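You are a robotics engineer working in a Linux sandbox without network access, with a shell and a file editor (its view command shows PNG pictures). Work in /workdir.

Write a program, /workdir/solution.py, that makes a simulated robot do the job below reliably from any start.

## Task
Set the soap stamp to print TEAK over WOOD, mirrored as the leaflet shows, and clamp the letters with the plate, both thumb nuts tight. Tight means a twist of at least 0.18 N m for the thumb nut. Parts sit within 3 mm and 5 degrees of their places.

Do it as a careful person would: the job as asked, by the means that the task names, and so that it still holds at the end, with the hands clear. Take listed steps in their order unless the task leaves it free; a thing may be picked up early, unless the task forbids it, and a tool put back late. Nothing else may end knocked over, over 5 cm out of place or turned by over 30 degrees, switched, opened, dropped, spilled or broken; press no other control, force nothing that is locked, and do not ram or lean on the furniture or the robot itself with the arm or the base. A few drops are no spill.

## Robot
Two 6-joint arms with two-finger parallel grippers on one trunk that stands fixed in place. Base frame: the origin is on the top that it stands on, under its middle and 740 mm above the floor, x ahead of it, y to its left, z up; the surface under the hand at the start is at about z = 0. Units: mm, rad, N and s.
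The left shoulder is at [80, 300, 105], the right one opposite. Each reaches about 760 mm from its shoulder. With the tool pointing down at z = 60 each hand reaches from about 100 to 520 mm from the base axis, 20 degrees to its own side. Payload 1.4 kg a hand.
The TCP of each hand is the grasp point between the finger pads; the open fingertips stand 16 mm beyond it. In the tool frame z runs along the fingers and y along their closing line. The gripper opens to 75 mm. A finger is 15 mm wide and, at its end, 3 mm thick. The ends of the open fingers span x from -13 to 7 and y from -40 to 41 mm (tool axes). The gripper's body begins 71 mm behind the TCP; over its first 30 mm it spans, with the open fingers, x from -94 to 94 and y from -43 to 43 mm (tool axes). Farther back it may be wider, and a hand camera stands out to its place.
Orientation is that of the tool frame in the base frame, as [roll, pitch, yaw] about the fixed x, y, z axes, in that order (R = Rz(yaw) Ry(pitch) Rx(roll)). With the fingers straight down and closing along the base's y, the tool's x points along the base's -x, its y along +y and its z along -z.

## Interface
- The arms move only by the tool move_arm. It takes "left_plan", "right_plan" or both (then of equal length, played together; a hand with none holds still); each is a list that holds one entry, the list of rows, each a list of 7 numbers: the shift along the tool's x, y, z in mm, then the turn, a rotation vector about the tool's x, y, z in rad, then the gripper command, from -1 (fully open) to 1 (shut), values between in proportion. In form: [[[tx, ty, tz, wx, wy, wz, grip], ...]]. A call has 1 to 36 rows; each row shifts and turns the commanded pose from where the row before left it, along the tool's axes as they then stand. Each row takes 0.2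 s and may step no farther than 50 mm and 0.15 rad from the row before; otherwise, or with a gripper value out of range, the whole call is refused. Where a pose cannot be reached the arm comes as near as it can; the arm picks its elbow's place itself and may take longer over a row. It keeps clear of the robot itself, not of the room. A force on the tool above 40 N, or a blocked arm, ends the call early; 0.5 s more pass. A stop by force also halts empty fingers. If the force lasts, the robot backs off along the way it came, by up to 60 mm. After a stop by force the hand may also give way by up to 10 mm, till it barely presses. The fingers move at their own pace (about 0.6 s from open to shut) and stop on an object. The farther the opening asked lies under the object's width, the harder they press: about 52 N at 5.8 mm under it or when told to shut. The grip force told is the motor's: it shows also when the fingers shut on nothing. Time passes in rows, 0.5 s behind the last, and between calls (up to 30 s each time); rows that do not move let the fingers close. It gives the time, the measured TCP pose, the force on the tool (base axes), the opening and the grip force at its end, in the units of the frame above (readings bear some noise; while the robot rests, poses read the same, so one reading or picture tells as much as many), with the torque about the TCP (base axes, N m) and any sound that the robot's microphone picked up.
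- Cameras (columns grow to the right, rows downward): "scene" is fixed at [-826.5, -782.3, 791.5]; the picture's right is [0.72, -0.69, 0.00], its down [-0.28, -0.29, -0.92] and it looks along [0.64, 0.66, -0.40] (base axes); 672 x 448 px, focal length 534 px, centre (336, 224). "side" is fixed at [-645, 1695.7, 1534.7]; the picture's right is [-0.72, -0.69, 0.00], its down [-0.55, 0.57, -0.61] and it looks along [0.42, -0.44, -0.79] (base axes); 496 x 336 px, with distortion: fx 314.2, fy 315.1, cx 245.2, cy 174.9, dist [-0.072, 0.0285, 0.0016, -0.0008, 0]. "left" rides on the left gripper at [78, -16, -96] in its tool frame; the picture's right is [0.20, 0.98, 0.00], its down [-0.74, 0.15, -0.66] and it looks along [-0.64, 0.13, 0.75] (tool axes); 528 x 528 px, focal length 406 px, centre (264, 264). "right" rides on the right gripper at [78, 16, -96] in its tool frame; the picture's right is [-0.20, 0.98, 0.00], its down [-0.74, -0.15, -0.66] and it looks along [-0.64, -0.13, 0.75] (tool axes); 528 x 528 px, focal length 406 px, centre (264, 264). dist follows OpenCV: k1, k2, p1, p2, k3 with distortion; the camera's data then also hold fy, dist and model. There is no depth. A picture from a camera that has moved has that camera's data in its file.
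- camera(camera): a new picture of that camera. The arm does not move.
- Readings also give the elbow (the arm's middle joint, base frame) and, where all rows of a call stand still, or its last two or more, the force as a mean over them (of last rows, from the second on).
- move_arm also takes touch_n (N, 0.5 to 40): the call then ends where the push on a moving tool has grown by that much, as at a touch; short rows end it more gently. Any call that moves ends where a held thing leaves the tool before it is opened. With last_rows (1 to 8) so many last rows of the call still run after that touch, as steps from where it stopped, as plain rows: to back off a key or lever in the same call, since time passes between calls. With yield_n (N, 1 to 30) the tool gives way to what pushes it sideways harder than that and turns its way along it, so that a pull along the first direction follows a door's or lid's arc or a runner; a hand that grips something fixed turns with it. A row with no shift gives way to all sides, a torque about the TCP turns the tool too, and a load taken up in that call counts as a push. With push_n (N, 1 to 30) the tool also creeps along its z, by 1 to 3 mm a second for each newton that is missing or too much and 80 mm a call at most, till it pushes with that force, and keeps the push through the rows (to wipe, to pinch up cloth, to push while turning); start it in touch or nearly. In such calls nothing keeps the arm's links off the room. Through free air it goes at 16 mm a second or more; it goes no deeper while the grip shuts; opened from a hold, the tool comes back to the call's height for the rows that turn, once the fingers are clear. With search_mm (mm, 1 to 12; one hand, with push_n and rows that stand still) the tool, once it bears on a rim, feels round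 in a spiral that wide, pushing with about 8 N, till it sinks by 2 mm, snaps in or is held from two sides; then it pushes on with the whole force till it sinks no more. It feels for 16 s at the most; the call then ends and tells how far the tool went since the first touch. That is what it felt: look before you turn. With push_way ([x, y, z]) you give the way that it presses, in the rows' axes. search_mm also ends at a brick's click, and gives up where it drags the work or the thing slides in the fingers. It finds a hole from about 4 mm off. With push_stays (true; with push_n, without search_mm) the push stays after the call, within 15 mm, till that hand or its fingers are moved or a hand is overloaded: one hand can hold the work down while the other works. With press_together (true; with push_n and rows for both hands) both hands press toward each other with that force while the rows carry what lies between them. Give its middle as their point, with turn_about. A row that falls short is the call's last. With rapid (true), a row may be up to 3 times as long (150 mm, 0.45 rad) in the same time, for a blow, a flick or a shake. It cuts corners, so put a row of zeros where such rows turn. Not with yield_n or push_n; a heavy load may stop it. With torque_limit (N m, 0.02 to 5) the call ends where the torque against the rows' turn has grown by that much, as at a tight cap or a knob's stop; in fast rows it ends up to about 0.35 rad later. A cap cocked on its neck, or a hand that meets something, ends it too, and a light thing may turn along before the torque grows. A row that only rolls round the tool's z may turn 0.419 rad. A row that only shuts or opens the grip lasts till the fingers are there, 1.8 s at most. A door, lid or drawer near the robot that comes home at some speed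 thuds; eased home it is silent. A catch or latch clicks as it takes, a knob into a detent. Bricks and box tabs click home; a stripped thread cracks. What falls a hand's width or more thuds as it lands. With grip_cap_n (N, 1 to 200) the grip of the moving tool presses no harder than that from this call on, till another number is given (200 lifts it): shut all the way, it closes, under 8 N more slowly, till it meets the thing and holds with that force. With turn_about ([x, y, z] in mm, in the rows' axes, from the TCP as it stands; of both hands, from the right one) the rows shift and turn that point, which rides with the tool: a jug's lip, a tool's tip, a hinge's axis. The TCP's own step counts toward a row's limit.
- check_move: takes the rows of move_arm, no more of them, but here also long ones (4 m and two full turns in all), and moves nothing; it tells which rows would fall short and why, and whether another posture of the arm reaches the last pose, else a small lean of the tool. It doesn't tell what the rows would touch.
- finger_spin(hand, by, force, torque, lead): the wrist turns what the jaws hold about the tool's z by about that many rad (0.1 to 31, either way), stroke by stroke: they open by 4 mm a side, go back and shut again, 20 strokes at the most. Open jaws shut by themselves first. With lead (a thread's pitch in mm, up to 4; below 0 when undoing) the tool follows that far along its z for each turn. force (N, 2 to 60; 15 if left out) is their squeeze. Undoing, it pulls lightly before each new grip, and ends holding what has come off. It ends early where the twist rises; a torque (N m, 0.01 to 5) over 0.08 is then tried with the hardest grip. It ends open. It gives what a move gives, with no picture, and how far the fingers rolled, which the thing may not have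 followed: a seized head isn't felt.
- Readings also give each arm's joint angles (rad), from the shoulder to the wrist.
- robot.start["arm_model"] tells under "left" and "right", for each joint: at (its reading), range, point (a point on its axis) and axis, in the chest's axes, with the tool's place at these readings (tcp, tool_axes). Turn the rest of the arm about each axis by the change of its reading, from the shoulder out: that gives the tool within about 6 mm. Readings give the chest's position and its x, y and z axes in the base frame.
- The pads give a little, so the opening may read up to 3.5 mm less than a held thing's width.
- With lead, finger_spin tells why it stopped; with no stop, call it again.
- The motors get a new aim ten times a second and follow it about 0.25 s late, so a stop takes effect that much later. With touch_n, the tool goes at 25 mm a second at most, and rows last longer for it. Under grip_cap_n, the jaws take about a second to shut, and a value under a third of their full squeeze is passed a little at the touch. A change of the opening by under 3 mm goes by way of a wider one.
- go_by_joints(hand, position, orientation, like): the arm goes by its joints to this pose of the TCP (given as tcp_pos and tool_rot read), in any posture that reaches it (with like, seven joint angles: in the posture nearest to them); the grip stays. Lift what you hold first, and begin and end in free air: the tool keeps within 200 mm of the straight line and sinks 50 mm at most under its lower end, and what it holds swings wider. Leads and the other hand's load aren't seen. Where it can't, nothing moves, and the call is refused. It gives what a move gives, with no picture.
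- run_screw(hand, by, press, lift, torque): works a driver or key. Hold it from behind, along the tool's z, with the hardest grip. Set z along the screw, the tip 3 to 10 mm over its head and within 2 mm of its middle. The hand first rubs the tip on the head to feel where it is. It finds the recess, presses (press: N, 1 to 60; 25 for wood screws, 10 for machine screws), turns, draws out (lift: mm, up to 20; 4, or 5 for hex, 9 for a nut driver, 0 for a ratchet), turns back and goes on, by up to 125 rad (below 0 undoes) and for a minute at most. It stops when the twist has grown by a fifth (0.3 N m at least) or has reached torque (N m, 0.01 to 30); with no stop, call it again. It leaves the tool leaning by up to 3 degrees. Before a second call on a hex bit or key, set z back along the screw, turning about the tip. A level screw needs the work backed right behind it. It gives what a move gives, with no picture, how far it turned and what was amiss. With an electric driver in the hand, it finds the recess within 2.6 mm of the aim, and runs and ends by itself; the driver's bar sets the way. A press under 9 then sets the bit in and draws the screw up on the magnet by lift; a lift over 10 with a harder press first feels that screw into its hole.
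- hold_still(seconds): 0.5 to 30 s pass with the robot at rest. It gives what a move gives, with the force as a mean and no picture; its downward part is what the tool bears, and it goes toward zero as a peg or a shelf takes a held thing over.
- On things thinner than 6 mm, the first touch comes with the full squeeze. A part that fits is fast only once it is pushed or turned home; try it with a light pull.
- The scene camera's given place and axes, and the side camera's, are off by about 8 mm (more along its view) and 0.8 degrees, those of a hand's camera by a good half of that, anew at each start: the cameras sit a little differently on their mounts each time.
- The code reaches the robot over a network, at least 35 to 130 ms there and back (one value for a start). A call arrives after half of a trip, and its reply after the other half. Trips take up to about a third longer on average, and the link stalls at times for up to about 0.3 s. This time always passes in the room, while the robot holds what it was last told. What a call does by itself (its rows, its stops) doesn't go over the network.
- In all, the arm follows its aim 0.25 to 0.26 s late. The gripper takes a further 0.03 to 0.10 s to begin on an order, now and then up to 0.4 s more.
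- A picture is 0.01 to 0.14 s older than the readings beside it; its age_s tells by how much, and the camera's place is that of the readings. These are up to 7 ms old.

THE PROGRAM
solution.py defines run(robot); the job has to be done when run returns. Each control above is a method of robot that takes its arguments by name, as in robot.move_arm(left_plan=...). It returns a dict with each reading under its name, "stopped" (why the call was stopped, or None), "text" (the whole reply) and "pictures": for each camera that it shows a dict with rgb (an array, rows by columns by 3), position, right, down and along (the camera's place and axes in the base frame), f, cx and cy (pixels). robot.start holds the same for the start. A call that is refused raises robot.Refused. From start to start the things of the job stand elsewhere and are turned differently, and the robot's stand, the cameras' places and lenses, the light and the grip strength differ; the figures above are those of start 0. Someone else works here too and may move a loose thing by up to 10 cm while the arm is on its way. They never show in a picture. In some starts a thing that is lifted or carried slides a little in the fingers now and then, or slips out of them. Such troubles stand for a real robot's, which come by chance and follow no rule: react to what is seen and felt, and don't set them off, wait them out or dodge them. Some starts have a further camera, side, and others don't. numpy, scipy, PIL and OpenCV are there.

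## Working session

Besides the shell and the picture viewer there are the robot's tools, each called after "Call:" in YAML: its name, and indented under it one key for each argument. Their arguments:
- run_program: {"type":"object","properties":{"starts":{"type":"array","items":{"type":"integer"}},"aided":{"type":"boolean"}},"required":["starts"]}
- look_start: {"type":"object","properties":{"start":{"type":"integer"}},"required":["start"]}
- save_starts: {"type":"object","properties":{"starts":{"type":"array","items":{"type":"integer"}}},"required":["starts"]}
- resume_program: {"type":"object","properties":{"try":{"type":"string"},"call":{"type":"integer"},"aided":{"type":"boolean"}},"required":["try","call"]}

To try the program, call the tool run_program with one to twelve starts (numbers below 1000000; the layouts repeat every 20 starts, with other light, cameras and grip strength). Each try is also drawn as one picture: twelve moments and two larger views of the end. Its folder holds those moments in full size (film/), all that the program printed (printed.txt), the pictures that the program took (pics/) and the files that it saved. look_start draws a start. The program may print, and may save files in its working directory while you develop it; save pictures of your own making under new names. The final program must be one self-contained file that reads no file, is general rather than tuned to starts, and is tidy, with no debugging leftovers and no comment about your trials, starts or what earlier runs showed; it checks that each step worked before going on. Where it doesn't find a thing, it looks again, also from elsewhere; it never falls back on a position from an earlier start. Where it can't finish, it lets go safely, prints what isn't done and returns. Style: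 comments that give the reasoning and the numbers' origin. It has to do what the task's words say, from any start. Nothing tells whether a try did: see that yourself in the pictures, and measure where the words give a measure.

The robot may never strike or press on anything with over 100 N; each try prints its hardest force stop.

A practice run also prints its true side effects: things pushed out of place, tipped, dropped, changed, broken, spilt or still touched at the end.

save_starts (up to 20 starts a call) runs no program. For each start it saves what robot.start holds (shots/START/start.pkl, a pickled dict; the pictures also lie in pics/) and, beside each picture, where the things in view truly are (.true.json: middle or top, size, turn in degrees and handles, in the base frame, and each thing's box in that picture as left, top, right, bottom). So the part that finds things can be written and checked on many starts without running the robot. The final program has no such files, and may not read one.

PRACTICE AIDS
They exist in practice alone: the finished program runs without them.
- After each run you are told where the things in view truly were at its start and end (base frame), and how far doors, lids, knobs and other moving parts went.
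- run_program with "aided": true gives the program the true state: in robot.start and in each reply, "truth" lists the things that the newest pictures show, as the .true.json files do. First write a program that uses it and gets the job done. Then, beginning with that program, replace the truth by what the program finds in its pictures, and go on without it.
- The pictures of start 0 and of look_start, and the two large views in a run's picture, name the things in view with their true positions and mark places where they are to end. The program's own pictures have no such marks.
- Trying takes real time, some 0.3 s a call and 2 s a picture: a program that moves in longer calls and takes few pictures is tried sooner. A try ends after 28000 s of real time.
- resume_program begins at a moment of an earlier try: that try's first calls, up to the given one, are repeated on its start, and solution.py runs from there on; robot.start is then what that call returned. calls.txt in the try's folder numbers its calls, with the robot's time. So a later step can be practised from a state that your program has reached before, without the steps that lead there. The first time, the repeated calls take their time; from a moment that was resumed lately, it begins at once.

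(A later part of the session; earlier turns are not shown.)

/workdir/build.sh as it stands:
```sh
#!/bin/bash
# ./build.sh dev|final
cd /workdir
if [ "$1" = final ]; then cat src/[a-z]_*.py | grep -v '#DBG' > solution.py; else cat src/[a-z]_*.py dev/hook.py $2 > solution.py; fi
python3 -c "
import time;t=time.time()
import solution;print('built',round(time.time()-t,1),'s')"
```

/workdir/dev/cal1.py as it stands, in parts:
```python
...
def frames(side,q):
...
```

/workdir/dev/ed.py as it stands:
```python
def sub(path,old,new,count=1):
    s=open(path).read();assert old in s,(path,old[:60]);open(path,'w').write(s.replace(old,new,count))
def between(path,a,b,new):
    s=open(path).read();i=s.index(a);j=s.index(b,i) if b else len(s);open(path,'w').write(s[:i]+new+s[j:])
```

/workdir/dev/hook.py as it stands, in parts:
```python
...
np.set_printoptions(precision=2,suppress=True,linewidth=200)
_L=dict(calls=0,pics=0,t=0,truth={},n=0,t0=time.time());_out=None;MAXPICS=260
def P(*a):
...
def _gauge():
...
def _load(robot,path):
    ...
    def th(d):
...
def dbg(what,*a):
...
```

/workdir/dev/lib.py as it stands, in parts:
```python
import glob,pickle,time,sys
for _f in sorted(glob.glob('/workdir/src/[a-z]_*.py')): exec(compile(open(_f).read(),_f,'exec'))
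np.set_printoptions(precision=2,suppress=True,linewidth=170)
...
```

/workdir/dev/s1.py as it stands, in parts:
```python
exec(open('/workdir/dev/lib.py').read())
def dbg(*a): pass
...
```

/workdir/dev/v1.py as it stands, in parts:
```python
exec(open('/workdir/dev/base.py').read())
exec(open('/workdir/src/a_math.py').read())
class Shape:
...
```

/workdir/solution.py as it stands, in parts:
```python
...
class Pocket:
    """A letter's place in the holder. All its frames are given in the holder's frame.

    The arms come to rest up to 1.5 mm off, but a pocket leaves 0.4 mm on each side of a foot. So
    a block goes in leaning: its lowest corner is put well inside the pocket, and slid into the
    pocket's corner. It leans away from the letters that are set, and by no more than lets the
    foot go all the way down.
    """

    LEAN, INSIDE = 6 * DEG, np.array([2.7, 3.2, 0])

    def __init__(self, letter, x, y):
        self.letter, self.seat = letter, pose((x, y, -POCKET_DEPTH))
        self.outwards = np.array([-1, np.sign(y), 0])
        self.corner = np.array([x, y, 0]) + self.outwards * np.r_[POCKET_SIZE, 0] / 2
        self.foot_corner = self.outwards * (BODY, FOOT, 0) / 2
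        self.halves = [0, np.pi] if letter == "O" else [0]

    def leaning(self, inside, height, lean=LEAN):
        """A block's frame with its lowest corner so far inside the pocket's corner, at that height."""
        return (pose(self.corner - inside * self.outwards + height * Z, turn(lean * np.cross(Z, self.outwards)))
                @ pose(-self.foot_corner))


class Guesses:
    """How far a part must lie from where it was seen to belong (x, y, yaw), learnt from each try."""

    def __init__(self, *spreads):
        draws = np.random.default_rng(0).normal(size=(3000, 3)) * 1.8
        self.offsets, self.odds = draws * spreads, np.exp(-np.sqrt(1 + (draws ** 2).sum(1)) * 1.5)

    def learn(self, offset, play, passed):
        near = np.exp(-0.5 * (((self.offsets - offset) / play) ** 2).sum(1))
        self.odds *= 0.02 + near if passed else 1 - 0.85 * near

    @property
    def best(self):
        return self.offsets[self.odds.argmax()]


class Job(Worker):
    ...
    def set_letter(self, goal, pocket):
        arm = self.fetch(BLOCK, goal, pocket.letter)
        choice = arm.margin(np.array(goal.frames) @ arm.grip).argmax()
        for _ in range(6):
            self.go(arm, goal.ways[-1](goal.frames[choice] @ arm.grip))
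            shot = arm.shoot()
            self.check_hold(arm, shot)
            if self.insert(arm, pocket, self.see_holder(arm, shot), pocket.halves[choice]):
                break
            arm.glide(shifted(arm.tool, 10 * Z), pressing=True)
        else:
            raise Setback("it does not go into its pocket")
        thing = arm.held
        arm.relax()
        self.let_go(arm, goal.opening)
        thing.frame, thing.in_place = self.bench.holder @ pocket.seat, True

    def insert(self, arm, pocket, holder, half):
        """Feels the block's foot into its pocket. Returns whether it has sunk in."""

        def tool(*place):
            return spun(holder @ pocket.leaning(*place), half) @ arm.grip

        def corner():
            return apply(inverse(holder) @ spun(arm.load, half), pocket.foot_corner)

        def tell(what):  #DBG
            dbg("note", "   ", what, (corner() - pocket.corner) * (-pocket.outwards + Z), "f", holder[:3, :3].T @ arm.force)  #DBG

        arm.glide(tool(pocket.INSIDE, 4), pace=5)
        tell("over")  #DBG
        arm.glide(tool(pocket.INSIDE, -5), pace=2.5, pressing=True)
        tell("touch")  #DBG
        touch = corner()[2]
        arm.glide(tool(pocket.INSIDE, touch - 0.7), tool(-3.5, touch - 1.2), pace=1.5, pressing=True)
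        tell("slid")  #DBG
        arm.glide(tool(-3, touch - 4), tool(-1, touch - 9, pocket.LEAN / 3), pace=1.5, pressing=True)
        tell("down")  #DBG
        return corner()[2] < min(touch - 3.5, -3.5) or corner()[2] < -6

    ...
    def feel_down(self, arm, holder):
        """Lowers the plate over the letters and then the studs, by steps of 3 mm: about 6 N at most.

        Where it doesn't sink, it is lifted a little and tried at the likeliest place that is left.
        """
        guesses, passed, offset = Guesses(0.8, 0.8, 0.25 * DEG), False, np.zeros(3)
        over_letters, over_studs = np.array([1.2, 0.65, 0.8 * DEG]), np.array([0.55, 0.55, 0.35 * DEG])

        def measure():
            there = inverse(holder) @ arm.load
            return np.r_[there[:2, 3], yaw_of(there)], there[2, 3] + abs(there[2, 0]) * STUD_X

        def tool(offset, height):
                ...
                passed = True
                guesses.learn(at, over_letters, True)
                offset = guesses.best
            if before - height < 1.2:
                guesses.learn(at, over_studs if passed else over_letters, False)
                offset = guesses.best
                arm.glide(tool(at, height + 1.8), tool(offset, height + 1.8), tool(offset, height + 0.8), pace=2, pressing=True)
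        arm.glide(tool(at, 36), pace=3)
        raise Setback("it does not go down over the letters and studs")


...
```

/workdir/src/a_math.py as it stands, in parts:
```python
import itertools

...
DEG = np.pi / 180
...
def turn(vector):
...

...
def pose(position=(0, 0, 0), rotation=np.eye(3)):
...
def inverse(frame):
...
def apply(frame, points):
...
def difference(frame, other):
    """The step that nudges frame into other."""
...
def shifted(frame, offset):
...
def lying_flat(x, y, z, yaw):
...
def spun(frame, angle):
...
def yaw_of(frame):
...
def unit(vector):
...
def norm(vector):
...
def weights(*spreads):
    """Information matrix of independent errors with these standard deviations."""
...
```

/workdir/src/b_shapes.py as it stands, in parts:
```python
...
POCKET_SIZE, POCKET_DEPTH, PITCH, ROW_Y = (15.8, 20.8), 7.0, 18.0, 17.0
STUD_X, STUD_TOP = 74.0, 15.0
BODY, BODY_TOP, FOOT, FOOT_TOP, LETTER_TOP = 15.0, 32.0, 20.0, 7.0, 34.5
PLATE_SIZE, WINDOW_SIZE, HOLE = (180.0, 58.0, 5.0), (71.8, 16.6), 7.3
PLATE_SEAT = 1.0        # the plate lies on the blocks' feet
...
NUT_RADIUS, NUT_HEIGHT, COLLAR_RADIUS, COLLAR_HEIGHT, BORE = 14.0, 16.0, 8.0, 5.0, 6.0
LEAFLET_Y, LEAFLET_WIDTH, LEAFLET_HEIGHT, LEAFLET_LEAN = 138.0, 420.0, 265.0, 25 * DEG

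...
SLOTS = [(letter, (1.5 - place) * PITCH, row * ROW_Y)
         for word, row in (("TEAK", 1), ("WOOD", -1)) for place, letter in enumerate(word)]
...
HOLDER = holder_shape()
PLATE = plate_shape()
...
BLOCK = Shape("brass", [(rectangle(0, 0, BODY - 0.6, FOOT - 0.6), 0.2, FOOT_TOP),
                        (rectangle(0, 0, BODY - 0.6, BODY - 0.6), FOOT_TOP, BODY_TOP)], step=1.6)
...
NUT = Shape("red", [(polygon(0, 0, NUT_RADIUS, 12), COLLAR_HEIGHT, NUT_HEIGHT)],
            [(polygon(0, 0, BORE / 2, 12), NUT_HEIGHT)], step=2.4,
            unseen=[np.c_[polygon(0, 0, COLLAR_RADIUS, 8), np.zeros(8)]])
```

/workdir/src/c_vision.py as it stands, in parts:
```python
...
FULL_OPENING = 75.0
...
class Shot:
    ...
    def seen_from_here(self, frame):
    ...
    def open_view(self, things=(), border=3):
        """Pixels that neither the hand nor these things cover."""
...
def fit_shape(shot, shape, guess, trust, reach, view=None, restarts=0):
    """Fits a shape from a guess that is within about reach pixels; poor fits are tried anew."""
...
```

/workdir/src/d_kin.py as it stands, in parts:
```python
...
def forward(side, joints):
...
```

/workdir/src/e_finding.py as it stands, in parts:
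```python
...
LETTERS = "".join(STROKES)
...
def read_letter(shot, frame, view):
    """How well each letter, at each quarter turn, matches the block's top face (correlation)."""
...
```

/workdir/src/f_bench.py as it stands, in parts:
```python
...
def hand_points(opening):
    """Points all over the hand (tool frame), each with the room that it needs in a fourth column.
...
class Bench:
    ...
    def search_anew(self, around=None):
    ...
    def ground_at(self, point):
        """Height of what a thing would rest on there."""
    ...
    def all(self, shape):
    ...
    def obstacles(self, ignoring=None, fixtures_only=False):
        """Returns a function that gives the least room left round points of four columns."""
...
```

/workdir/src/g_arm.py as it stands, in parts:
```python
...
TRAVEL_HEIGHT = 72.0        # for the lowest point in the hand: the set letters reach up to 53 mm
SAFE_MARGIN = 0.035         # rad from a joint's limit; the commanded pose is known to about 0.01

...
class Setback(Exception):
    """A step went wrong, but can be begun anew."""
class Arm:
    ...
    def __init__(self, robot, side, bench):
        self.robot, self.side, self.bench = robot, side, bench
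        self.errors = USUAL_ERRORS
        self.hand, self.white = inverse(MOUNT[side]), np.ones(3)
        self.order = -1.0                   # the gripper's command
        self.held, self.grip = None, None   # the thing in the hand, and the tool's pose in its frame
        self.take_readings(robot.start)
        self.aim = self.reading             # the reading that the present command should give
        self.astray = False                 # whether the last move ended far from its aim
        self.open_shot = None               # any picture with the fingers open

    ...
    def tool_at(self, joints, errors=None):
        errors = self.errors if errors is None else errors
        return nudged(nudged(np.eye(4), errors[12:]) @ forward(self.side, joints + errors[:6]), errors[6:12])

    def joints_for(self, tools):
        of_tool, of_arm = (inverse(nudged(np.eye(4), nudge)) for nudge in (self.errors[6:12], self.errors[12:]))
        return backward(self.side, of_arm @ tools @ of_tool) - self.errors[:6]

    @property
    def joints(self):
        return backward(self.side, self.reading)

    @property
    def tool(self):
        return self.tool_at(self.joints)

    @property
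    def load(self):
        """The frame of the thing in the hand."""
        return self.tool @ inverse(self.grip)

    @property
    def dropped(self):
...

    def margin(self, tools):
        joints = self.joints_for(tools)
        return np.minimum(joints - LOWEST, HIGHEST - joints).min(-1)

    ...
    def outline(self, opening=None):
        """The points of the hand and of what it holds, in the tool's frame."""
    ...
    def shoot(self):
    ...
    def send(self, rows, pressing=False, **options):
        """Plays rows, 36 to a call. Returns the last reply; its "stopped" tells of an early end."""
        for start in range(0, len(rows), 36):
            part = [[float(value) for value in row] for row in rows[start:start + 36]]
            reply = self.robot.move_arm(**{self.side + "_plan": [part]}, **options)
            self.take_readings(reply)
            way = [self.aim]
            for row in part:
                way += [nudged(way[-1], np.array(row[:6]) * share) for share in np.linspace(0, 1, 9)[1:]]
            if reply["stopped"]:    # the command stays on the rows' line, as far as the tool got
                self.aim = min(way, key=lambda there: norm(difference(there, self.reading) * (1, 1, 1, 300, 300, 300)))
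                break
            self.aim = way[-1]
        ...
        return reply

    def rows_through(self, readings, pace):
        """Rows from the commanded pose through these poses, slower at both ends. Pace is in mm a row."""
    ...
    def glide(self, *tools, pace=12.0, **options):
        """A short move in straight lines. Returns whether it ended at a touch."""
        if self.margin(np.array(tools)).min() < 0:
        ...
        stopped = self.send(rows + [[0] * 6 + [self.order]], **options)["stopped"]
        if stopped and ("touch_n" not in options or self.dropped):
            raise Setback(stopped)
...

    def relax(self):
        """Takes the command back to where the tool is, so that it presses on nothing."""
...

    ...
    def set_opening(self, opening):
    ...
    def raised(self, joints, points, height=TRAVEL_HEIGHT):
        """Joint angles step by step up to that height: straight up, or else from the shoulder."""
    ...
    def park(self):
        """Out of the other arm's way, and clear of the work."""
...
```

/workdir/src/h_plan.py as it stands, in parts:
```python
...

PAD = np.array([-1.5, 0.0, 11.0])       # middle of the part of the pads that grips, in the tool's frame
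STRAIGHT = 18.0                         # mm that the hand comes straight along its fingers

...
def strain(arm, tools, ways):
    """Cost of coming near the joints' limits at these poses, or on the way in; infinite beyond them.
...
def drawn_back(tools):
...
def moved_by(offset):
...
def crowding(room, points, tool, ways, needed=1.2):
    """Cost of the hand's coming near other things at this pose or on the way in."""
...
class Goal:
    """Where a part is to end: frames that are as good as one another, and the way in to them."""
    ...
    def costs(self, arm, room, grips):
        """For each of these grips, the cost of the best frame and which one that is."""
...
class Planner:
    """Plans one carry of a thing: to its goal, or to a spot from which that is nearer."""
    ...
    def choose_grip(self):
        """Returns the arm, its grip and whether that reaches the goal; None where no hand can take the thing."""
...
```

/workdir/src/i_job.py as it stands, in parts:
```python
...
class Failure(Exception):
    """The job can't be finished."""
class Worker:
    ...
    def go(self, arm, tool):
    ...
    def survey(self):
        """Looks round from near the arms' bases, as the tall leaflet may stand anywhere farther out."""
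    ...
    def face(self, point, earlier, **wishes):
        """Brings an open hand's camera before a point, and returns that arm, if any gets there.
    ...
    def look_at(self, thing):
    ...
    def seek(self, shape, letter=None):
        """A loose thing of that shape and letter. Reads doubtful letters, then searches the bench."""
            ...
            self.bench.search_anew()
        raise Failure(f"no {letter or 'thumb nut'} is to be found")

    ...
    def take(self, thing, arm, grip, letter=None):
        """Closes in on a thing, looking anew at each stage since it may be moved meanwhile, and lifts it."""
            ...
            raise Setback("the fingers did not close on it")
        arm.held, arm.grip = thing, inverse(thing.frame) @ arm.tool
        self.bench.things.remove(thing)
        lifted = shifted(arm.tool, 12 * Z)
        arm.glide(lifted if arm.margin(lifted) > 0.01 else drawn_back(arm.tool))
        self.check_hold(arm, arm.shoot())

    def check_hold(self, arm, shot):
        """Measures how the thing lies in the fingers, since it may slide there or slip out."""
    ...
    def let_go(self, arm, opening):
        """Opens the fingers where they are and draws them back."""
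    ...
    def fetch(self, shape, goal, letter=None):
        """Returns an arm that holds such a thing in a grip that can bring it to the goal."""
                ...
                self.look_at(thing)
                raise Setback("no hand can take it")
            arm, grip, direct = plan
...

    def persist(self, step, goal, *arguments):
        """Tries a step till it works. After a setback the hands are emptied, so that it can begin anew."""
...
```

```bash
cd /workdir && cat > src/j_steps.py <<'EOF'


# ----------------------------------------------------------------------------------------------
# The steps of the leaflet
# ----------------------------------------------------------------------------------------------

class Pocket:
    """A letter's place in the holder. All its frames are given in the holder's frame.

    The arms come to rest up to 1.5 mm off, but a pocket leaves 0.4 mm on each side of a foot. So
    a block goes in leaning: its lowest corner is put well inside the pocket, and slid into the
    pocket's corner. It leans away from the letters that are set, and by no more than lets the
    foot go all the way down.
    """

    LEAN = 7.5 * DEG
    # How far inside the corner is put: differently each time, as the same error would stop it again.
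    INSIDES = np.array([(3, 3.8, 0), (3, 3.8, 0), (4, 5.3, 0), (2, 2.5, 0), (4, 3, 0), (2.5, 5.3, 0), (3, 3.8, 0)])

    def __init__(self, letter, x, y):
        self.letter, self.seat = letter, pose((x, y, -POCKET_DEPTH))
        self.outwards = np.array([-1, np.sign(y), 0])
        self.corner = np.array([x, y, 0]) + self.outwards * np.r_[POCKET_SIZE, 0] / 2
        self.foot_corner = self.outwards * (BODY, FOOT, 0) / 2
        self.halves = [0, np.pi] if letter == "O" else [0]
        self.block = None

    def leaning(self, inside, height, lean=LEAN):
        """A block's frame with its lowest corner so far inside the pocket's corner, at that height."""
        return (pose(self.corner - inside * self.outwards + height * Z, turn(lean * np.cross(Z, self.outwards)))
                @ pose(-self.foot_corner))

    def shows_letter(self, shot, holder, view):
        """Whether the picture has the letter where it belongs; None if it can't tell.

        Seen from over 24 degrees aside, a block that has not sunk in shows its letter 3 mm off.
        There a letter matches by 0.55 at most, and in its right place by 0.7 or more.
        """
        frame = shot.seen_from_here(holder @ self.seat)
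        scores = read_letter(shot, frame, view)
        if not scores.any() or not np.cos(56 * DEG) < unit(inverse(frame)[:3, 3] - BODY_TOP * Z)[2] < np.cos(24 * DEG):
            return None
        dbg("note", "   letter", self.letter, scores[LETTERS.index(self.letter), 0], scores.max())  #DBG
        return bool(scores[LETTERS.index(self.letter), 0] > max(0.65, scores.max() - 0.04))


class Guesses:
    """How far a part must lie from where it was seen to belong (x, y, yaw), learnt from each try."""

    def __init__(self, *spreads):
        draws = np.random.default_rng(0).normal(size=(3000, 3)) * 1.8
        self.offsets, self.odds = draws * spreads, np.exp(-np.sqrt(1 + (draws ** 2).sum(1)) * 1.5)

    def learn(self, offset, play, passed):
        near = np.exp(-0.5 * (((self.offsets - offset) / play) ** 2).sum(1))
        self.odds *= 0.02 + near if passed else 1 - 0.85 * near

    @property
    def best(self):
        return self.offsets[self.odds.argmax()]


class Job(Worker):
    """Each step takes the goal of its part first, and raises Setback unless it has checked its work."""

    def __init__(self, robot):
        super().__init__(robot)
        self.pockets = [Pocket(*slot) for slot in SLOTS]

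    def see_holder(self, arm, shot):
        """The holder's frame as this picture has it, with the arm's present error in it; or None."""
        covering = [(shot.seen_from_here(thing.frame), thing.shape) for thing in self.bench.things]
        covering += [(shot.hand @ inverse(arm.grip), arm.held.shape)] if arm.held else []
        guess = shot.seen_from_here(self.bench.holder)
        fit = fit_shape(shot, HOLDER, guess, weights(2, 2, 2, 0.012, 0.012, 0.012), 14, shot.open_view(covering), restarts=6)
        dbg("fit", "holder", shot, HOLDER, fit, guess)  #DBG
        return shot.camera @ fit.frame if fit.share > 0.55 and fit.matched > 24 else None

    def hover(self, arm, goal):
        """Brings the part over its goal. Returns which of the goal's frames, and the holder as seen from there."""
        choice = goal.costs(arm, self.bench.obstacles(), arm.grip[None])[1][0]
        self.go(arm, goal.ways[-1](goal.frames[choice] @ arm.grip))
        shot = arm.shoot()
        self.check_hold(arm, shot)
        if arm.slid:
            raise Setback("it has slid too far in the fingers")
        holder = self.see_holder(arm, shot)
        return choice, self.bench.holder if holder is None else holder

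    def leave_in_place(self, arm, opening, frame):
        thing = arm.held
        arm.relax()
        self.let_go(arm, opening)
        thing.frame, thing.in_place = self.bench.holder @ frame, True
        return thing

    def views_of_holder(self, point, first=None):
        """Pictures of a place on the holder from unlike poses, each with the holder's frame in it."""
        poses = []
        for arm in [first] * (first is not None) + [None] * 4:
            arm = arm or self.face(apply(self.bench.holder, point), poses, steepness=0.4)
            if arm is not None:
                shot = arm.shoot()
                holder = self.see_holder(arm, shot)
                if holder is not None:
                    yield shot, holder

    # The letters

    def letter_goal(self, pocket):
        holder = self.bench.holder
        # The block comes down beside its pocket, on the side where no letter stands yet.
        ways = [moved_by(holder[:3, :3] @ (pocket.outwards * (-2.7, -3.8, 0) + 4 * Z)), moved_by(15 * Z - 5 * holder[:3, 0])]
        return Goal([spun(holder @ pocket.leaning(0, -5), half) for half in pocket.halves], ways, BODY + 7, 26 * DEG)

    def set_letter(self, goal, pocket):
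        if pocket.block is None:
            arm = self.fetch(BLOCK, goal, pocket.letter)
            for inside in pocket.INSIDES:
                choice, holder = self.hover(arm, goal)
                if self.insert(arm, pocket, holder, pocket.halves[choice], inside):
                    break
                arm.lift(12)
            else:
                raise Setback("it does not go into its pocket")
            pocket.block = self.leave_in_place(arm, goal.opening, pocket.seat)
            arm.lift(30)
            self.check_letters([pocket], arm)
        if pocket.block is None:
            raise Setback("it does not stand right in its pocket")

    def insert(self, arm, pocket, holder, half, inside):
        """Feels the block's foot into its pocket. Returns whether it has sunk in."""

        def tool(*place):
            return spun(holder @ pocket.leaning(*place), half) @ arm.grip

        def corner():
            return apply(inverse(holder) @ spun(arm.load, half), pocket.foot_corner)

        def tell(what):  #DBG
            dbg("note", "   ", what, (corner() - pocket.corner) * (-pocket.outwards + Z), "f", holder[:3, :3].T @ arm.force)  #DBG

        arm.glide(tool(inside, 4), pace=5)
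        tell("over")  #DBG
        # The sole meets the pocket's far rims when its corner is 2 mm deep.
        arm.glide(tool(inside, -6), pace=2.5, pressing=True)
        tell("touch")  #DBG
        touch = corner()[2]
        for beyond in (3.5, 5):
            # Pressed hard while it slides, the block would turn in the fingers.
            arm.glide(tool(inside / 2, touch - 0.2), tool(-beyond, touch - 1.2), pace=1.5, pressing=True)
            tell("slid")  #DBG
            arm.glide(tool(0.5 - beyond, touch - 4), tool(-1, touch - 9, pocket.LEAN / 3), pace=1.5, pressing=True)
            tell("down")  #DBG
            if corner()[2] < min(touch - 3.5, -4) or corner()[2] < -7:
                return True
            arm.glide(tool(inside / 2, touch + 0.5), pace=2, pressing=True)
        return False

    def check_letters(self, pockets, arm=None):
        """Looks till each letter is seen in its place. One that isn't counts as a loose block again."""
        doubts = {pocket: 0 for pocket in pockets}
        for shot, holder in self.views_of_holder(np.mean([pocket.seat[:3, 3] for pocket in pockets], 0) + 20 * Z, arm):
            for pocket in list(doubts):
                shown = pocket.shows_letter(shot, holder, shot.open_view())
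                doubts[pocket] += shown is False
                if shown:
                    del doubts[pocket]
            if all(count > 1 for count in doubts.values()):
                break
        for pocket in doubts:
            self.bench.things.remove(pocket.block)
            pocket.block = None
            self.bench.search_anew(apply(self.bench.holder, pocket.seat[:3, 3]))

    # The plate

    def plate_goal(self):
        # The fingertips stand 2.5 mm under the plate, and so meet the holder first.
        return Goal([spun(shifted(self.bench.holder, 5 * Z), half) for half in (0, np.pi)], [moved_by(35 * Z)],
                    PLATE_SIZE[1] + 8, 20 * DEG)

    def set_plate(self, goal):
        plate = self.seek(PLATE)
        plan = Planner(self.arms, self.bench, plate, goal).choose_grip()
        dbg("plan", plate, plan)  #DBG
        if plan is None:
            self.look_at(plate)
            raise Setback("no hand can take it")
        arm, grip, _ = plan
        # The plate will hide the holder. So the hand first looks at it from where it is to come back to.
        half = (0, np.pi)[arm.margin(np.array(goal.frames) @ grip).argmax()]
        self.go(arm, arm.tool_at(arm.raised(arm.joints_for(spun(self.bench.holder, half) @ grip), arm.outline(), 90)[-1]))
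        arm.set_opening(FULL_OPENING)
        holder = self.see_holder(arm, arm.shoot())
        holder = spun(self.bench.holder if holder is None else holder, half)
        self.take(plate, arm, grip)
        self.go(arm, shifted(holder, 36 * Z) @ arm.grip)
        self.feel_down(arm, lying_flat(*holder[:3, 3], yaw_of(holder)))
        self.leave_in_place(arm, goal.opening, pose(PLATE_SEAT * Z))
        arm.lift(40)
        for shot, holder in self.views_of_holder(np.zeros(3), arm):
            seat = shot.seen_from_here(shifted(holder, PLATE_SEAT * Z))
            view = shot.open_view([(shot.seen_from_here(thing.frame), BLOCK) for thing in self.bench.all(BLOCK)])
            fit = fit_shape(shot, PLATE, seat, weights(1, 1, 4, 0.03, 0.03, 0.01), 8, view, restarts=4)
            dbg("fit", "seated", shot, PLATE, fit, seat)  #DBG
            # Caught on a stud or on the letters, an end of it would be 14 mm higher.
            if fit.share > 0.55 and np.abs(apply(inverse(seat) @ fit.frame, PLATE.corners) - PLATE.corners).max() < 3.5:
                return
        plate.in_place = False
        raise Setback("it does not lie flat on the letters' feet")

    def feel_down(self, arm, holder):
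        """Lowers the plate over the letters and then the studs, by steps of 3 mm: about 6 N at most.

        Where it doesn't sink, it is lifted a little and tried at the likeliest place that is left.
        """
        guesses, passed, offset = Guesses(0.8, 0.8, 0.25 * DEG), False, np.zeros(3)
        over_letters, over_studs = np.array([1.2, 0.65, 0.8 * DEG]), np.array([0.55, 0.55, 0.35 * DEG])

        def measure():
            there = inverse(holder) @ arm.load
            return np.r_[there[:2, 3], yaw_of(there)], there[2, 3] + abs(there[2, 0]) * STUD_X

        def tool(offset, height):
            return holder @ lying_flat(*offset[:2], height, offset[2]) @ arm.grip

        self.check_hold(arm, arm.shoot())
        arm.glide(tool(offset, 29.5), pace=3)
        for _ in range(60):
            _, before = measure()
            arm.glide(tool(offset, apply(inverse(holder), arm.load[:3, 3])[2] - 3), pace=2, pressing=True)
            if before < STUD_TOP + 3:       # where only one end bears, the plate tips in the fingers
                self.check_hold(arm, arm.shoot())
            at, height = measure()
            dbg("note", "   feel", at * (1, 1, 1 / DEG), height, "f", holder[:3, :3].T @ arm.force)  #DBG
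            if height < 8:
                arm.glide(tool(at, 2), pace=2, pressing=True)
                return
            if not passed and height < 21:
                passed = True
                guesses.learn(at, over_letters, True)
                offset = guesses.best
            if before - height < 1.2:
                guesses.learn(at, over_studs if passed else over_letters, False)
                offset = guesses.best
                arm.glide(tool(at, height + 1.8), tool(offset, height + 1.8), tool(offset, height + 0.8), pace=2, pressing=True)
        arm.glide(tool(at, 36), pace=3)
        raise Setback("it does not go down over the letters and studs")

    # The thumb nuts

    def nut_goal(self, side):
        top = self.bench.holder @ pose((side * STUD_X, 0, STUD_TOP))
        return Goal([spun(top, flat * FLAT) for flat in range(12)], [moved_by(22 * Z)], NUT_OPENING, 4 * DEG)

    def set_nut(self, goal, side):
        arm = self.fetch(NUT, goal)
        for radius in (4.5, 5.5, 7):
            choice, holder = self.hover(arm, goal)
            top = lying_flat(*apply(holder, (side * STUD_X, 0, STUD_TOP)), yaw_of(goal.frames[choice]))
            if self.find_stud(arm, top, radius):
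                break
            arm.lift(10)
        else:
            raise Setback("it does not find the stud")
        turned = self.wind(arm, NUT_TURNS + 2 * np.pi)
        if abs(turned - NUT_TURNS) > 4:
            # Tight too early it is cocked on the thread; never tight, it has not taken hold.
            self.wind(arm, -turned - np.pi)
            arm.lift(12)
            raise Setback("it does not run down the thread")
        self.leave_in_place(arm, NUT_OPENING, pose((side * STUD_X, 0, PLATE_SEAT + PLATE_SIZE[2])))

    def find_stud(self, arm, top, radius):
        """Slides the nut over the stud's end in a spiral. Returns whether it has sunk on, which is by 2 to 3 mm."""

        def height():
            return apply(inverse(top), arm.load[:3, 3])[2]

        # The bore takes the stud from 0.7 mm off; the spiral's turns are 0.9 mm apart.
        radii = radius * np.sqrt(np.linspace(1, 0, 160))
        angles = radii / 0.9 * 2 * np.pi
        spiral = np.c_[radii * np.cos(angles), radii * np.sin(angles), 0 * radii]
        arm.glide(top @ pose(spiral[0] + 4 * Z) @ arm.grip, pace=4)
        arm.glide(top @ pose(spiral[0] - 6 * Z) @ arm.grip, pace=2, pressing=True)
        touch = height()
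        arm.glide(*[top @ pose(point + (touch - 4.2) * Z) @ arm.grip for point in spiral], pace=1.5, pressing=True)
        dbg("note", "   stud", touch, apply(inverse(top), arm.load[:3, 3]), "f", arm.force)  #DBG
        return height() < touch - 1.2

    def wind(self, arm, angle):
        """Turns the nut stroke by stroke, by that angle (clockwise) or till it is tight. Returns how far."""
        axis, start, sense = arm.load[:3, 3], arm.tool, np.sign(angle)

        def tool(spin, sink=0.0):
            return pose(axis - sink * Z, turn(-sense * spin * Z)) @ pose(-axis) @ start

        def stroke(end, depth, **options):
            spins = np.linspace(at, end, 2 + int(abs(end - at) / 0.1))[1:]
            return arm.glide(*[tool(spin, sense * turned * THREAD / (2 * np.pi) + depth) for spin in spins], **options)

        # Each stroke ends on a flat's angle, as far round as the wrist gets.
        room, points = self.bench.obstacles(), hand_points(NUT_OPENING)
        first, last = (sum(1 for _ in itertools.takewhile(
            lambda there: np.isfinite(strain(arm, there, []) + crowding(room, points, there, [], 0)),
            [tool(way * flat * FLAT) for flat in range(1, 8)])) * way * FLAT for way in (-1, 1))
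        at, turned = 0.0, 0.0
        for _ in range(60):
            if at > last - 0.05:
                arm.set_opening(NUT_OPENING)
                stroke(first, 0, pace=42)
                arm.set_opening(0)
                at = first
            # The hand stops a quarter of a second late, so the last turn is made slowly. Till the
            # thread has taken hold, the nut is pressed down.
            slow = sense > 0 and turned > NUT_TURNS - 1.6
            end = last if slow or sense < 0 else min(last, at + NUT_TURNS - 1.5 - turned)
            stopped = stroke(end, 2 * (sense > 0 and turned < 5), pace=10 if slow else 42, pressing=True,
                             torque_limit=0.3 if sense > 0 else 1.5)
            now = end + (-sense * yaw_of(arm.tool @ inverse(start)) - end + np.pi) % (2 * np.pi) - np.pi if not stopped else min(
                np.linspace(at, end, 200), key=lambda spin: norm(difference(tool(spin), arm.tool)[3:]))
            at, turned = now, turned + now - at
            dbg("note", "   stroke", turned, stopped, arm.width, arm.torque)  #DBG
            if stopped and self.is_tight(arm) or turned > abs(angle):
                break
        return turned

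    @staticmethod
    def is_tight(arm):
        """Twists the nut with the wrist's own spring, and tells whether it stands that."""
        for _ in range(4):  #DBG
            arm.send([[0, 0, 0, 0, 0, 0.015, arm.order]] * 2 + [[0] * 6 + [arm.order]] * 3, pressing=True)  #DBG
            dbg("note", "   twist", difference(arm.reading, arm.aim) * (1, 1, 1, 57.3, 57.3, 57.3), arm.torque, arm.force, arm.width)  #DBG
        return True

    # The whole

    def steps(self):
        """Yields what is to be done next, as its name, method, goal and further arguments."""
        for _ in range(3):
            for pocket in self.pockets:
                if pocket.block is None:
                    yield f"letter {pocket.letter}", self.set_letter, self.letter_goal(pocket), pocket
            dbg("state", self, "letters")  #DBG
            self.check_letters(self.pockets)
            if all(pocket.block for pocket in self.pockets):
                break
        else:
            raise Failure("the letters do not stay in their pockets")
        yield "plate", self.set_plate, self.plate_goal()
        dbg("state", self, "plate")  #DBG
        for side in (-1, 1):
            yield "thumb nut", self.set_nut, self.nut_goal(side), side


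def run(robot):
    job = Job(robot)
    undone = [f"letter {letter}" for letter, _, _ in SLOTS] + ["plate", "thumb nut", "thumb nut"]
    try:
        job.survey()
        dbg("state", job, "survey")  #DBG
        for name, *step in job.steps():
            job.persist(*step)
            if name in undone:
                undone.remove(name)
    except (Failure, Setback) as trouble:
        print(f"Stopped, as {trouble}. Not done: {', '.join(undone)}.")
    job.withdraw()
EOF
python3 - <<'EOF'
import sys;sys.path.insert(0,'/workdir/dev')
from ed import *
S='/workdir/src/'
sub(S+'b_shapes.py','''LEAFLET_Y, LEAFLET_WIDTH''','''FLAT, NUT_OPENING = 30 * DEG, 36.0      # a nut's wheel has twelve flats
THREAD = 1.0            # mm a turn: the studs are M6
NUT_TURNS = 6 * 2 * np.pi               # a nut slips 3 mm onto its stud, and is then 6 mm over the plate
LEAFLET_Y, LEAFLET_WIDTH''')
sub(S+'g_arm.py','''        self.held, self.grip = None, None   # the thing in the hand, and the tool's pose in its frame
''','''        self.held, self.grip = None, None   # the thing in the hand, and the tool's pose in its frame
        self.first_grip = None              # that pose as the fingers closed
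''')
sub(S+'g_arm.py','''    def margin(self, tools):''','''    @property
    def slid(self):
        """Whether the thing has moved so far in the fingers that it has to be taken anew."""
        return (norm(apply(self.grip, PAD) - apply(self.first_grip, PAD)) > 5.5
                or norm(difference(self.grip, self.first_grip)[3:]) > 14 * DEG)

    def margin(self, tools):''')
sub(S+'g_arm.py','''            reply = self.robot.move_arm(**{self.side + "_plan": [part]}, **options)
''','''            try:
                reply = self.robot.move_arm(**{self.side + "_plan": [part]}, **options)
            except self.robot.Refused as refusal:
                raise Setback(refusal) from refusal
''')
sub(S+'g_arm.py','''        if stopped and ("touch_n" not in options or self.dropped):''','''        if stopped and ("torque_limit" not in options or self.dropped):''')
sub(S+'g_arm.py','''Returns whether it ended at a touch."""''','''Returns whether it ended at a limit of the torque."""''')
sub(S+'g_arm.py','''    def relax(self):''','''    def lift(self, height):
        points = np.zeros((1, 4))
        way = self.raised(self.joints, points, self.tool[2, 3] + height)
        self.send(self.rows_through([forward(self.side, joints) for joints in way[1:]], 12) + [[0] * 6 + [self.order]])
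        if self.dropped:
            raise Setback("it has slipped out of the fingers")

    def relax(self):''')
sub(S+'g_arm.py','''SAFE_MARGIN = 0.035 ''','''PAD = np.array([-1.5, 0.0, 11.0])       # middle of the part of the pads that grips, in the tool's frame
SAFE_MARGIN = 0.035 ''')
sub(S+'h_plan.py','''PAD = np.array([-1.5, 0.0, 11.0])       # middle of the part of the pads that grips, in the tool's frame
''','')
sub(S+'i_job.py','''        arm.held, arm.grip = thing, inverse(thing.frame) @ arm.tool
        self.bench.things.remove(thing)
        lifted = shifted(arm.tool, 12 * Z)
        arm.glide(lifted if arm.margin(lifted) > 0.01 else drawn_back(arm.tool))
''','''        arm.held = thing
        arm.grip = arm.first_grip = inverse(thing.frame) @ arm.tool
        self.bench.things.remove(thing)
        arm.lift(12)
''')
open(S+'i_job.py','a').write('''
    def withdraw(self):
        """Lets go of anything still held, low over what is under it, and brings the hands clear."""
        for arm in self.arms:
            with contextlib.suppress(Setback):
                if arm.held is not None and not arm.dropped:
                    lowest = apply(arm.load, arm.held.shape.corners)[:, 2].min()
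                    lower = shifted(arm.tool, (self.bench.ground_at(arm.tool[:3, 3]) - lowest - 2) * Z)
                    arm.send(arm.rows_through([forward(arm.side, arm.joints_for(lower))], 5), touch_n=6)
                    self.let_go(arm, arm.width + 12)
            try:
                arm.park()
            except Setback:
                arm.held = None
                arm.lift(60)
''')
sub(S+'a_math.py','import itertools','import contextlib\nimport itertools')
EOF
sed -i 's/MAXPICS=260/MAXPICS=330/' dev/hook.py; ./build.sh dev
```

```text
built 0.6 s
```

```bash
cd /workdir && python3 - <<'EOF'
import sys;sys.path.insert(0,'/workdir/dev')
from ed import *
S='/workdir/src/'
between(S+'j_steps.py','            now = end + (','            at, turned = now','''            now = min(np.linspace(at, end, 300), key=lambda spin: norm(difference(tool(spin), arm.tool)[3:]))
''')
EOF
cat > dev/x6.py <<'EOF'
def tr(name,near=None): 
    c=[t for t in _L['truth'].values() if t['name']==name];t=c[0] if near is None else min(c,key=lambda t:norm(apply(_gauge(),near)-t['centre']));return t['centre'],t['yaw'],t['tilt'],t['foot_top_z']
def _tw(arm):
    for i in range(16):
        arm.send([[0, 0, 0, 0, 0, 0.015 if i<8 else 0.04, arm.order]] * 2 + [[0] * 6 + [arm.order]] * 3, pressing=True);arm.shoot()
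        P("   twist", difference(arm.reading, arm.aim) * (1, 1, 1, 57.3, 57.3, 57.3), 'yaw %.1f'%(yaw_of(arm.tool)/DEG),arm.torque, arm.force, arm.width,tr('thumb nut',arm.tool[:3,3]),tr('type holder')[:2])
    return True
Job.is_tight=staticmethod(_tw)
def _run(robot):
    job=_load(robot,'/workdir/runs/013_start5/state_plate.pkl')
    job.persist(job.set_nut,job.nut_goal(1),1)
    job.withdraw()
EOF
./build.sh dev dev/x6.py
```

```text
built 0.5 s
```

Call:
resume_program:
  try: "013_start5"
  call: 462
  aided: true

```text
start 5: the program ran to its end; ended at 1244 s after 173 calls; force stops 0; side effects: none; picture: runs/015_start5/film.png
truly, at the start (base frame, mm): letter t block middle [252.0, -217.0, 26.0], turned 147.0 degrees; letter e block middle [199.0, 218.0, 26.0], turned -5.0 degrees; letter a block middle [460.0, -260.0, 26.0], turned 25.0 degrees; letter k block middle [448.0, 45.0, 26.0], turned -60.0 degrees; letter w block middle [311.0, 286.0, 26.0], turned 45.0 degrees; letter o block middle [369.0, -251.0, 26.0], turned 122.0 degrees; letter o block middle [175.0, 51.0, 26.0], turned -61.0 degrees; letter d block middle [319.0, -356.0, 26.0], turned 161.0 degrees; keeper plate middle [232.0, -30.0, 22.0], turned -90.0 degrees; thumb nut middle [172.0, -96.0, 17.0], turned 96.0 degrees; thumb nut middle [422.0, -21.0, 17.0], turned 123.0 degrees; letter n block middle [402.0, -305.0, 26.0], turned -90.0 degrees; letter i block middle [337.0, 245.0, 26.0], turned 90.0 degrees; letter l block middle [402.0, 190.0, 26.0], turned -90.0 degrees; type holder middle [347.0, -30.0, 24.0], turned -90.0 degrees; stamp board middle [317.0, -30.0, 10.0], turned -90.0 degrees
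truly, at the end (base frame, mm): letter t block middle [364.0, -56.0, 34.0], turned -91.0 degrees; letter e block middle [364.0, -38.0, 34.0], turned -91.0 degrees; letter a block middle [364.0, -20.0, 34.0], turned -91.0 degrees; letter k block middle [364.0, -2.0, 34.0], turned -91.0 degrees; letter o block middle [330.0, -20.0, 34.0], turned 89.0 degrees; letter o block middle [330.0, -38.0, 34.0], turned -91.0 degrees; letter d block middle [330.0, -2.0, 34.0], turned -91.0 degrees; keeper plate middle [347.0, -28.0, 28.0], turned -90.0 degrees; thumb nut middle [420.0, -116.0, 17.0], turned 149.0 degrees; letter i block middle [337.0, 246.0, 26.0], turned 90.0 degrees; letter n block middle [402.0, -304.0, 26.0], turned -90.0 degrees; letter l block middle [402.0, 191.0, 26.0], turned -90.0 degrees; stamp board middle [317.0, -29.0, 10.0], turned -90.0 degrees; type holder middle [347.0, -29.0, 24.0], turned -91.0 degrees
```

```bash
cd /workdir && cut -c1-260 runs/015_start5/log.txt
```

```text
[c0 p0 t790] PLAN red None 0.00 w3.7 [412. -24.  18.] yaw -5 tilt 0 | true nut d=[-0.5  0.7  0.6] yaw 123.0 tilt 0
[c0 p0 t790]      right direct grip [ 0.  0. 23.] z [ 0.  0. -1.] joints [34. 43. 65. 69. 91. 81.] cpu 1
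[c2 p1 t795]   take None 0.00 w4.1 [0.11 0.05 0.37] [-0.14 -0.19  4.59] | true nut d=[-0.4  0.7  1. ] yaw 123.0 tilt 0
[c4 p2 t797]   take None 0.00 w5.0 [ 1.52 -1.25 -0.16] [ 0.15 -0.78  6.46] | true nut d=[ 0.8 -0.7  0.4] yaw 123.0 tilt 0
[c6 p2 t800]   grip w 26.2 miss [ 0.39 -0.39  0.48] [-0.16  0.09 -0.21] f [ 1.  -0.3  0.4]
[c8 p3 t801]   fit hold 0.68 45 [ 0.39 -0.29  0.09] [0.41 0.29 0.3 ]
[c10 p4 t805]   fit hold 0.68 45 [ 0.11 -0.49 -0.67] [-0.11  0.17  0.21]
[c10 p4 t805]   fit holder 1.00 45 [ 1.08  1.61 -0.56] [-0.1   0.01  0.01]
[c14 p4 t820]    stud -1.52 [ 0.84  1.96 -1.39] f [ 0.3 -1.  10.2]
[c17 p5 t823]   fit hold 0.66 44 [ 0.07 -0.07 -0.14] [-0.08  0.01  0.26]
[c17 p5 t823]   fit holder 0.98 44 [-0.07  0.4  -0.42] [0.16 0.01 0.22]
[c22 p5 t843]   LAG right [3.05 3.13 4.72] [-0.87  0.61  0.06] [ 0.8 -1.   7.9]
[c22 p5 t843]    stud -1.63 [ 1.18  4.69 -1.3 ] f [ 0.8 -1.   7.9]
[c25 p6 t846]   fit hold 0.69 46 [ 0.07 -0.15 -0.17] [-0.12 -0.06  0.03]
[c25 p6 t846]   fit holder 1.00 45 [-0.29  0.43 -0.42] [0.08 0.05 0.16]
[c31 p6 t876]    stud -1.88 [-2.54 -0.32 -1.85] f [-1.  -0.4 10.4]
[c32 p6 t877] SETBACK it does not find the stud
[c34 p7 t880]   fit hold 0.70 46 [-0.09  0.32  0.57] [-0.06 -0.12  0.15]
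[c35 p7 t882]   down at [ 350. -179.   29.] dz 3.32 f [ 0.3 -0.8  7.1]
[c38 p7 t886] PLAN red None 0.00 w2.8 [161. -99.  17.] yaw -0 tilt 0 | true nut d=[-0.8 -0.2 -0.1] yaw 96.0 tilt 0
[c38 p7 t886]      right direct grip [ 0.  0. 23.] z [ 0.  0. -1.] joints [ 57.   0. 125.  51.  91.  40.] cpu 2
[c40 p8 t890]   take None 0.00 w4.0 [-0.35  2.18  1.62] [-0.06 -0.18  7.41] | true nut d=[-1.2  2.   1.5] yaw 96.0 tilt 0
[c42 p9 t892]   take None 0.00 w4.8 [-0.13  2.19  1.18] [-0.42 -0.1   6.6 ] | true nut d=[-1.   2.1  1.1] yaw 96.0 tilt 0
[c44 p9 t895]   grip w 26.6 miss [-0.48  0.69  0.32] [-0.01  0.14  0.29] f [0.5 0.3 0. ]
[c46 p10 t896]   fit hold 0.61 41 [ 1.28 -1.05  1.1 ] [-0.87 -0.13  0.28]
[c48 p11 t902]   fit hold 0.63 37 [ 0.43 -0.22 -0.13] [-0.67 -0.59  0.62]
[c48 p11 t902]   fit holder 1.00 47 [ 0.25  1.74 -0.7 ] [ 0.16  0.07 -0.02]
[c52 p11 t917]    stud -0.57 [ 0.04 -0.63 -0.29] f [-1.7 -1.3  7.9]
[c55 p12 t919]   fit hold 0.69 40 [ 0.23 -0.06 -0.16] [-0.4  -0.07  0.16]
[c55 p12 t919]   fit holder 1.00 46 [-0.54  0.86 -0.15] [0.15 0.11 0.13]
[c60 p12 t940]    stud -1.31 [-1.82  2.1  -1.  ] f [ 0.4 -2.4 10.8]
[c63 p13 t943]   fit hold 0.68 39 [ 0.14 -0.06 -0.16] [-0.2  -0.03  0.1 ]
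[c63 p13 t943]   fit holder 1.00 46 [-0.67  0.85 -0.28] [0.05 0.09 0.15]
[c69 p13 t972]    stud -1.13 [-2.88 -2.91 -0.81] f [-0.8  0.1  9.8]
[c70 p13 t974] SETBACK it does not find the stud
[c72 p14 t982]   fit hold 0.66 42 [-0.09 -0.16 -0.02] [-0.08  0.35 -0.17]
[c73 p14 t984]   down at [ 409. -122.   27.] dz 2.88 f [3.2 2.1 6.1]
[c76 p14 t988] PLAN red None 0.00 w2.0 [ 351. -180.   17.] yaw -20 tilt 0 | true nut d=[ 1.8 -0.6  0. ] yaw 100.0 tilt 0
[c76 p14 t988]      right direct grip [ 0.  0. 23.] z [ 0.  0. -1.] joints [ 21.  21. 101.  55.  91.  23.] cpu 3
[c78 p15 t992]   take None 0.00 w4.0 [-0.81 -0.06 -0.14] [ 0.05 -0.47  0.11] | true nut d=[ 1.  -0.4 -0.1] yaw 100.0 tilt 0
[c80 p16 t995]   take None 0.00 w4.6 [-1.18  0.79 -0.11] [ 0.08 -0.26 -0.01] | true nut d=[ 0.9  0.5 -0.1] yaw 100.0 tilt 0
[c82 p16 t998]   grip w 26.1 miss [ 0.06 -0.35  0.71] [ 0.06  0.34 -0.06] f [0.4 0.4 0. ]
[c84 p17 t999]   fit hold 0.70 46 [ 0.03 -0.13  0.41] [-0.43  0.02 -0.07]
[c86 p18 t1004]   fit hold 0.65 43 [ 0.36 -0.09 -0.69] [-0.34  0.13  0.41]
[c86 p18 t1004]   fit holder 0.98 42 [-0.64  0.68 -0.48] [0.11 0.06 0.32]
[c90 p18 t1019]    stud -1.52 [-0.44  0.46 -3.42] f [2.8 0.7 5.3]
[c94 p18 t1034]    stroke 3.65 False 26.2 [-0.17  0.07  0.05]
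[c98 p18 t1051]    stroke 7.31 False 26.2 [-0.09 -0.18  0.06]
[c102 p18 t1067]    stroke 10.96 False 26.2 [-0.03  0.05  0.05]
[c106 p18 t1083]    stroke 14.62 False 26.2 [-0.02  0.17 -0.01]
[c110 p18 t1099]    stroke 18.29 False 26.1 [-0.01  0.22  0.01]
[c114 p18 t1115]    stroke 21.95 False 26.1 [-0.12  0.32  0.01]
[c118 p18 t1131]    stroke 25.62 False 26.2 [ 0.09  0.18 -0.02]
[c122 p18 t1147]    stroke 29.28 False 25.9 [-0.08  0.42  0.05]
[c126 p18 t1163]    stroke 32.95 False 26.1 [0.01 0.21 0.01]
[c130 p18 t1178]    stroke 36.2 False 25.9 [-0.21  0.34  0.  ]
[c131 p18 t1182]    stroke 36.61 False 25.9 [-0.16  0.4   0.  ]
[c136 p18 t1206] move_arm stop: stopped in row 16 (right hand): the torque grew by the amount asked; the commanded pose is now the measured one | stopped in row 16 (right hand): the torque grew by the amount asked; the commanded pose is now the measured one
[c136 p18 t1206]    stroke 38.22 True 26.1 [-0.09 -0.04 -0.06]
[c138 p19 t1208]    twist [-1.53  0.48 -0.05 -0.37  0.08  1.47] yaw -138.5 [0.01 0.01 0.13] [-0.5 -0.3 -0.1] 26.1 ([347.0, -105.0, 47.0], -1.0, 1, [39.0, 55.0]) ([347.0, -29.0, 24.0], -90.0)
[c140 p20 t1209]    twist [-1.41  1.11 -0.11 -0.25  0.02  2.49] yaw -139.2 [-0.08 -0.19  0.28] [-2.3 -0.8 -0.2] 26.1 ([347.0, -105.0, 47.0], -1.0, 1, [39.0, 55.0]) ([347.0, -29.0, 24.0], -90.0)
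[c142 p21 t1211]    twist [-1.43  0.8  -0.03 -0.25 -0.    2.75] yaw -140.6 [-0.06 -0.13  0.32] [-2.2  0.1  0. ] 26.1 ([347.0, -105.0, 47.0], -1.0, 1, [39.0, 55.0]) ([347.0, -29.0, 24.0], -90.0)
[c144 p22 t1212]    twist [-1.48  0.94 -0.02 -0.23 -0.06  2.99] yaw -142.1 [-0.11 -0.15  0.37] [-1.5  0.2 -0.2] 26.1 ([347.0, -105.0, 47.0], -1.0, 1, [39.0, 55.0]) ([348.0, -29.0, 24.0], -90.0)
[c146 p23 t1214]    twist [-1.44  1.41 -0.29 -0.15 -0.15  2.74] yaw -144.1 [-0.05 -0.31  0.35] [-3.3  0.   0.1] 26.1 ([347.0, -105.0, 47.0], -1.0, 1, [39.0, 55.0]) ([348.0, -29.0, 24.0], -90.0)
[c148 p24 t1216]    twist [-1.63  1.49 -0.13 -0.21  0.29  3.1 ] yaw -145.4 [ 0.03 -0.06  0.42] [1.1 1.4 2.4] 26.1 ([347.0, -105.0, 47.0], -1.0, 1, [39.0, 55.0]) ([348.0, -29.0, 24.0], -90.0)
[c150 p25 t1218]    twist [-1.6   1.35 -0.19 -0.21  0.26  3.24] yaw -147.0 [ 0.22 -0.03  0.37] [0.8 0.4 1.7] 26.1 ([347.0, -105.0, 47.0], -1.0, 1, [39.0, 55.0]) ([348.0, -29.0, 24.0], -90.0)
[c152 p26 t1219]    twist [-1.64  1.61  0.06 -0.16  0.11  3.35] yaw -148.6 [ 0.15 -0.15  0.47] [-3.3 -0.3  0.1] 26.1 ([347.0, -105.0, 47.0], -1.0, 1, [39.0, 55.0]) ([348.0, -29.0, 24.0], -90.0)
[c154 p27 t1221]    twist [-1.7   1.58 -0.25 -0.2  -0.06  3.99] yaw -152.6 [ 0.05 -0.1   0.45] [-0.6 -0.8 -0.3] 26.1 ([347.0, -105.0, 47.0], -1.0, 1, [39.0, 55.0]) ([347.0, -29.0, 24.0], -90.0)
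[c156 p28 t1223]    twist [-0.8  -0.25  0.19 -0.07  0.   -0.07] yaw -156.9 [-0.09 -0.23  0.52] [-2.6 -1.6  0.1] 26.2 ([347.0, -105.0, 47.0], -1.0, 1, [39.0, 55.0]) ([347.0, -29.0, 24.0], -90.0)
[c158 p29 t1224]    twist [-0.6  -0.15  0.15 -0.07  0.08 -0.08] yaw -161.5 [-0.34 -0.2   0.63] [-1.3  1.6  0.3] 26.2 ([347.0, -105.0, 47.0], -1.0, 1, [39.0, 55.0]) ([347.0, -29.0, 24.0], -90.0)
[c160 p30 t1226]    twist [-0.89  0.07 -0.11 -0.11  0.12  0.52] yaw -165.5 [-0.16 -0.2   0.64] [0.6 3.2 1. ] 26.2 ([347.0, -105.0, 47.0], -1.0, 1, [39.0, 55.0]) ([347.0, -29.0, 24.0], -90.0)
[c162 p31 t1228]    twist [-1.33  0.3  -0.21 -0.04 -0.03  0.51] yaw -170.1 [-0.12 -0.29  0.67] [-4.1 -0.1 -0.1] 26.2 ([347.0, -105.0, 47.0], -1.0, 1, [39.0, 55.0]) ([347.0, -29.0, 24.0], -91.0)
[c164 p32 t1230]    twist [-1.52  0.72  0.05  0.01 -0.    1.12] yaw -174.1 [-0.4  -0.04  0.82] [-1.   2.4 -0.3] 26.2 ([347.0, -105.0, 47.0], -1.0, 1, [39.0, 55.0]) ([347.0, -29.0, 24.0], -91.0)
[c166 p33 t1231]    twist [-1.69  0.7  -0.2  -0.03  0.23  1.64] yaw -178.1 [-0.21 -0.29  0.85] [-1.2  1.6 -0.1] 26.2 ([347.0, -105.0, 47.0], -1.0, 1, [39.0, 55.0]) ([347.0, -29.0, 24.0], -91.0)
[c168 p34 t1233]    twist [-1.59  1.03 -0.07 -0.06  0.16  1.64] yaw 177.3 [-0.06 -0.28  0.89] [ 0.   2.4 -0.3] 26.2 ([347.0, -105.0, 47.0], -1.0, 1, [39.0, 55.0]) ([347.0, -29.0, 24.0], -91.0)
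[c172 p34 t1241]   LAG right [-13.22   5.94   1.03] [0.03 0.02 2.48] [-1.4 -0.3 -0.6]
[c173 p34 t1244] END real 861 cpu 6
```

```bash
cd /workdir && cat > dev/x7.py <<'EOF'
def _run(robot):
    job=_load(robot,'/workdir/runs/013_start5/state_plate.pkl')
    goal=job.nut_goal(1);arm=job.fetch(NUT,goal)
    choice,holder=job.hover(arm,goal)
    top=lying_flat(*apply(holder,(STUD_X,0,STUD_TOP)),yaw_of(goal.frames[choice]))
    pos=lambda: apply(inverse(top),arm.load[:3,3])
    at=lambda *p: top@pose(p)@arm.grip
    arm.glide(at(4.5,0,4),pace=4);arm.glide(at(4.5,0,-5),pace=2,pressing=True);touch=pos()[2];P('touch',touch,arm.force);arm.lift(5)
    for x,y in ((0,0),(2,0),(-2,0),(0,2),(0,-2),(2.5,2.5)):
        arm.glide(at(x,y,2),pace=4);t0=_L['t']
        r=arm.send([[0]*6+[1]]*3,push_n=6,search_mm=5);arm.aim=arm.reading
        P('A',(x,y),pos(),'IN' if pos()[2]<touch-1.2 else 'no',arm.force,'%.0fs'%(_L['t']-t0));arm.lift(7)
        for depth in (1.0,2.2):
            radii=4*np.sqrt(np.linspace(1,0,160));ang=radii/0.9*2*np.pi;sp=np.c_[x+radii*np.cos(ang),y+radii*np.sin(ang)];t0=_L['t']
            arm.glide(at(*sp[0],2),pace=4)
            arm.glide(*[at(*p,touch-depth) for p in sp],pace=1.5,pressing=True);p1=pos();f1=arm.force
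            arm.glide(at(*p1[:2],touch-4),pace=2,pressing=True)
            P('B',depth,(x,y),p1,f1,pos(),'IN' if pos()[2]<touch-1.2 else 'no',arm.force,'%.0fs'%(_L['t']-t0));arm.lift(7)
    job.withdraw()
EOF
./build.sh dev dev/x7.py
```

```text
built 0.8 s
```

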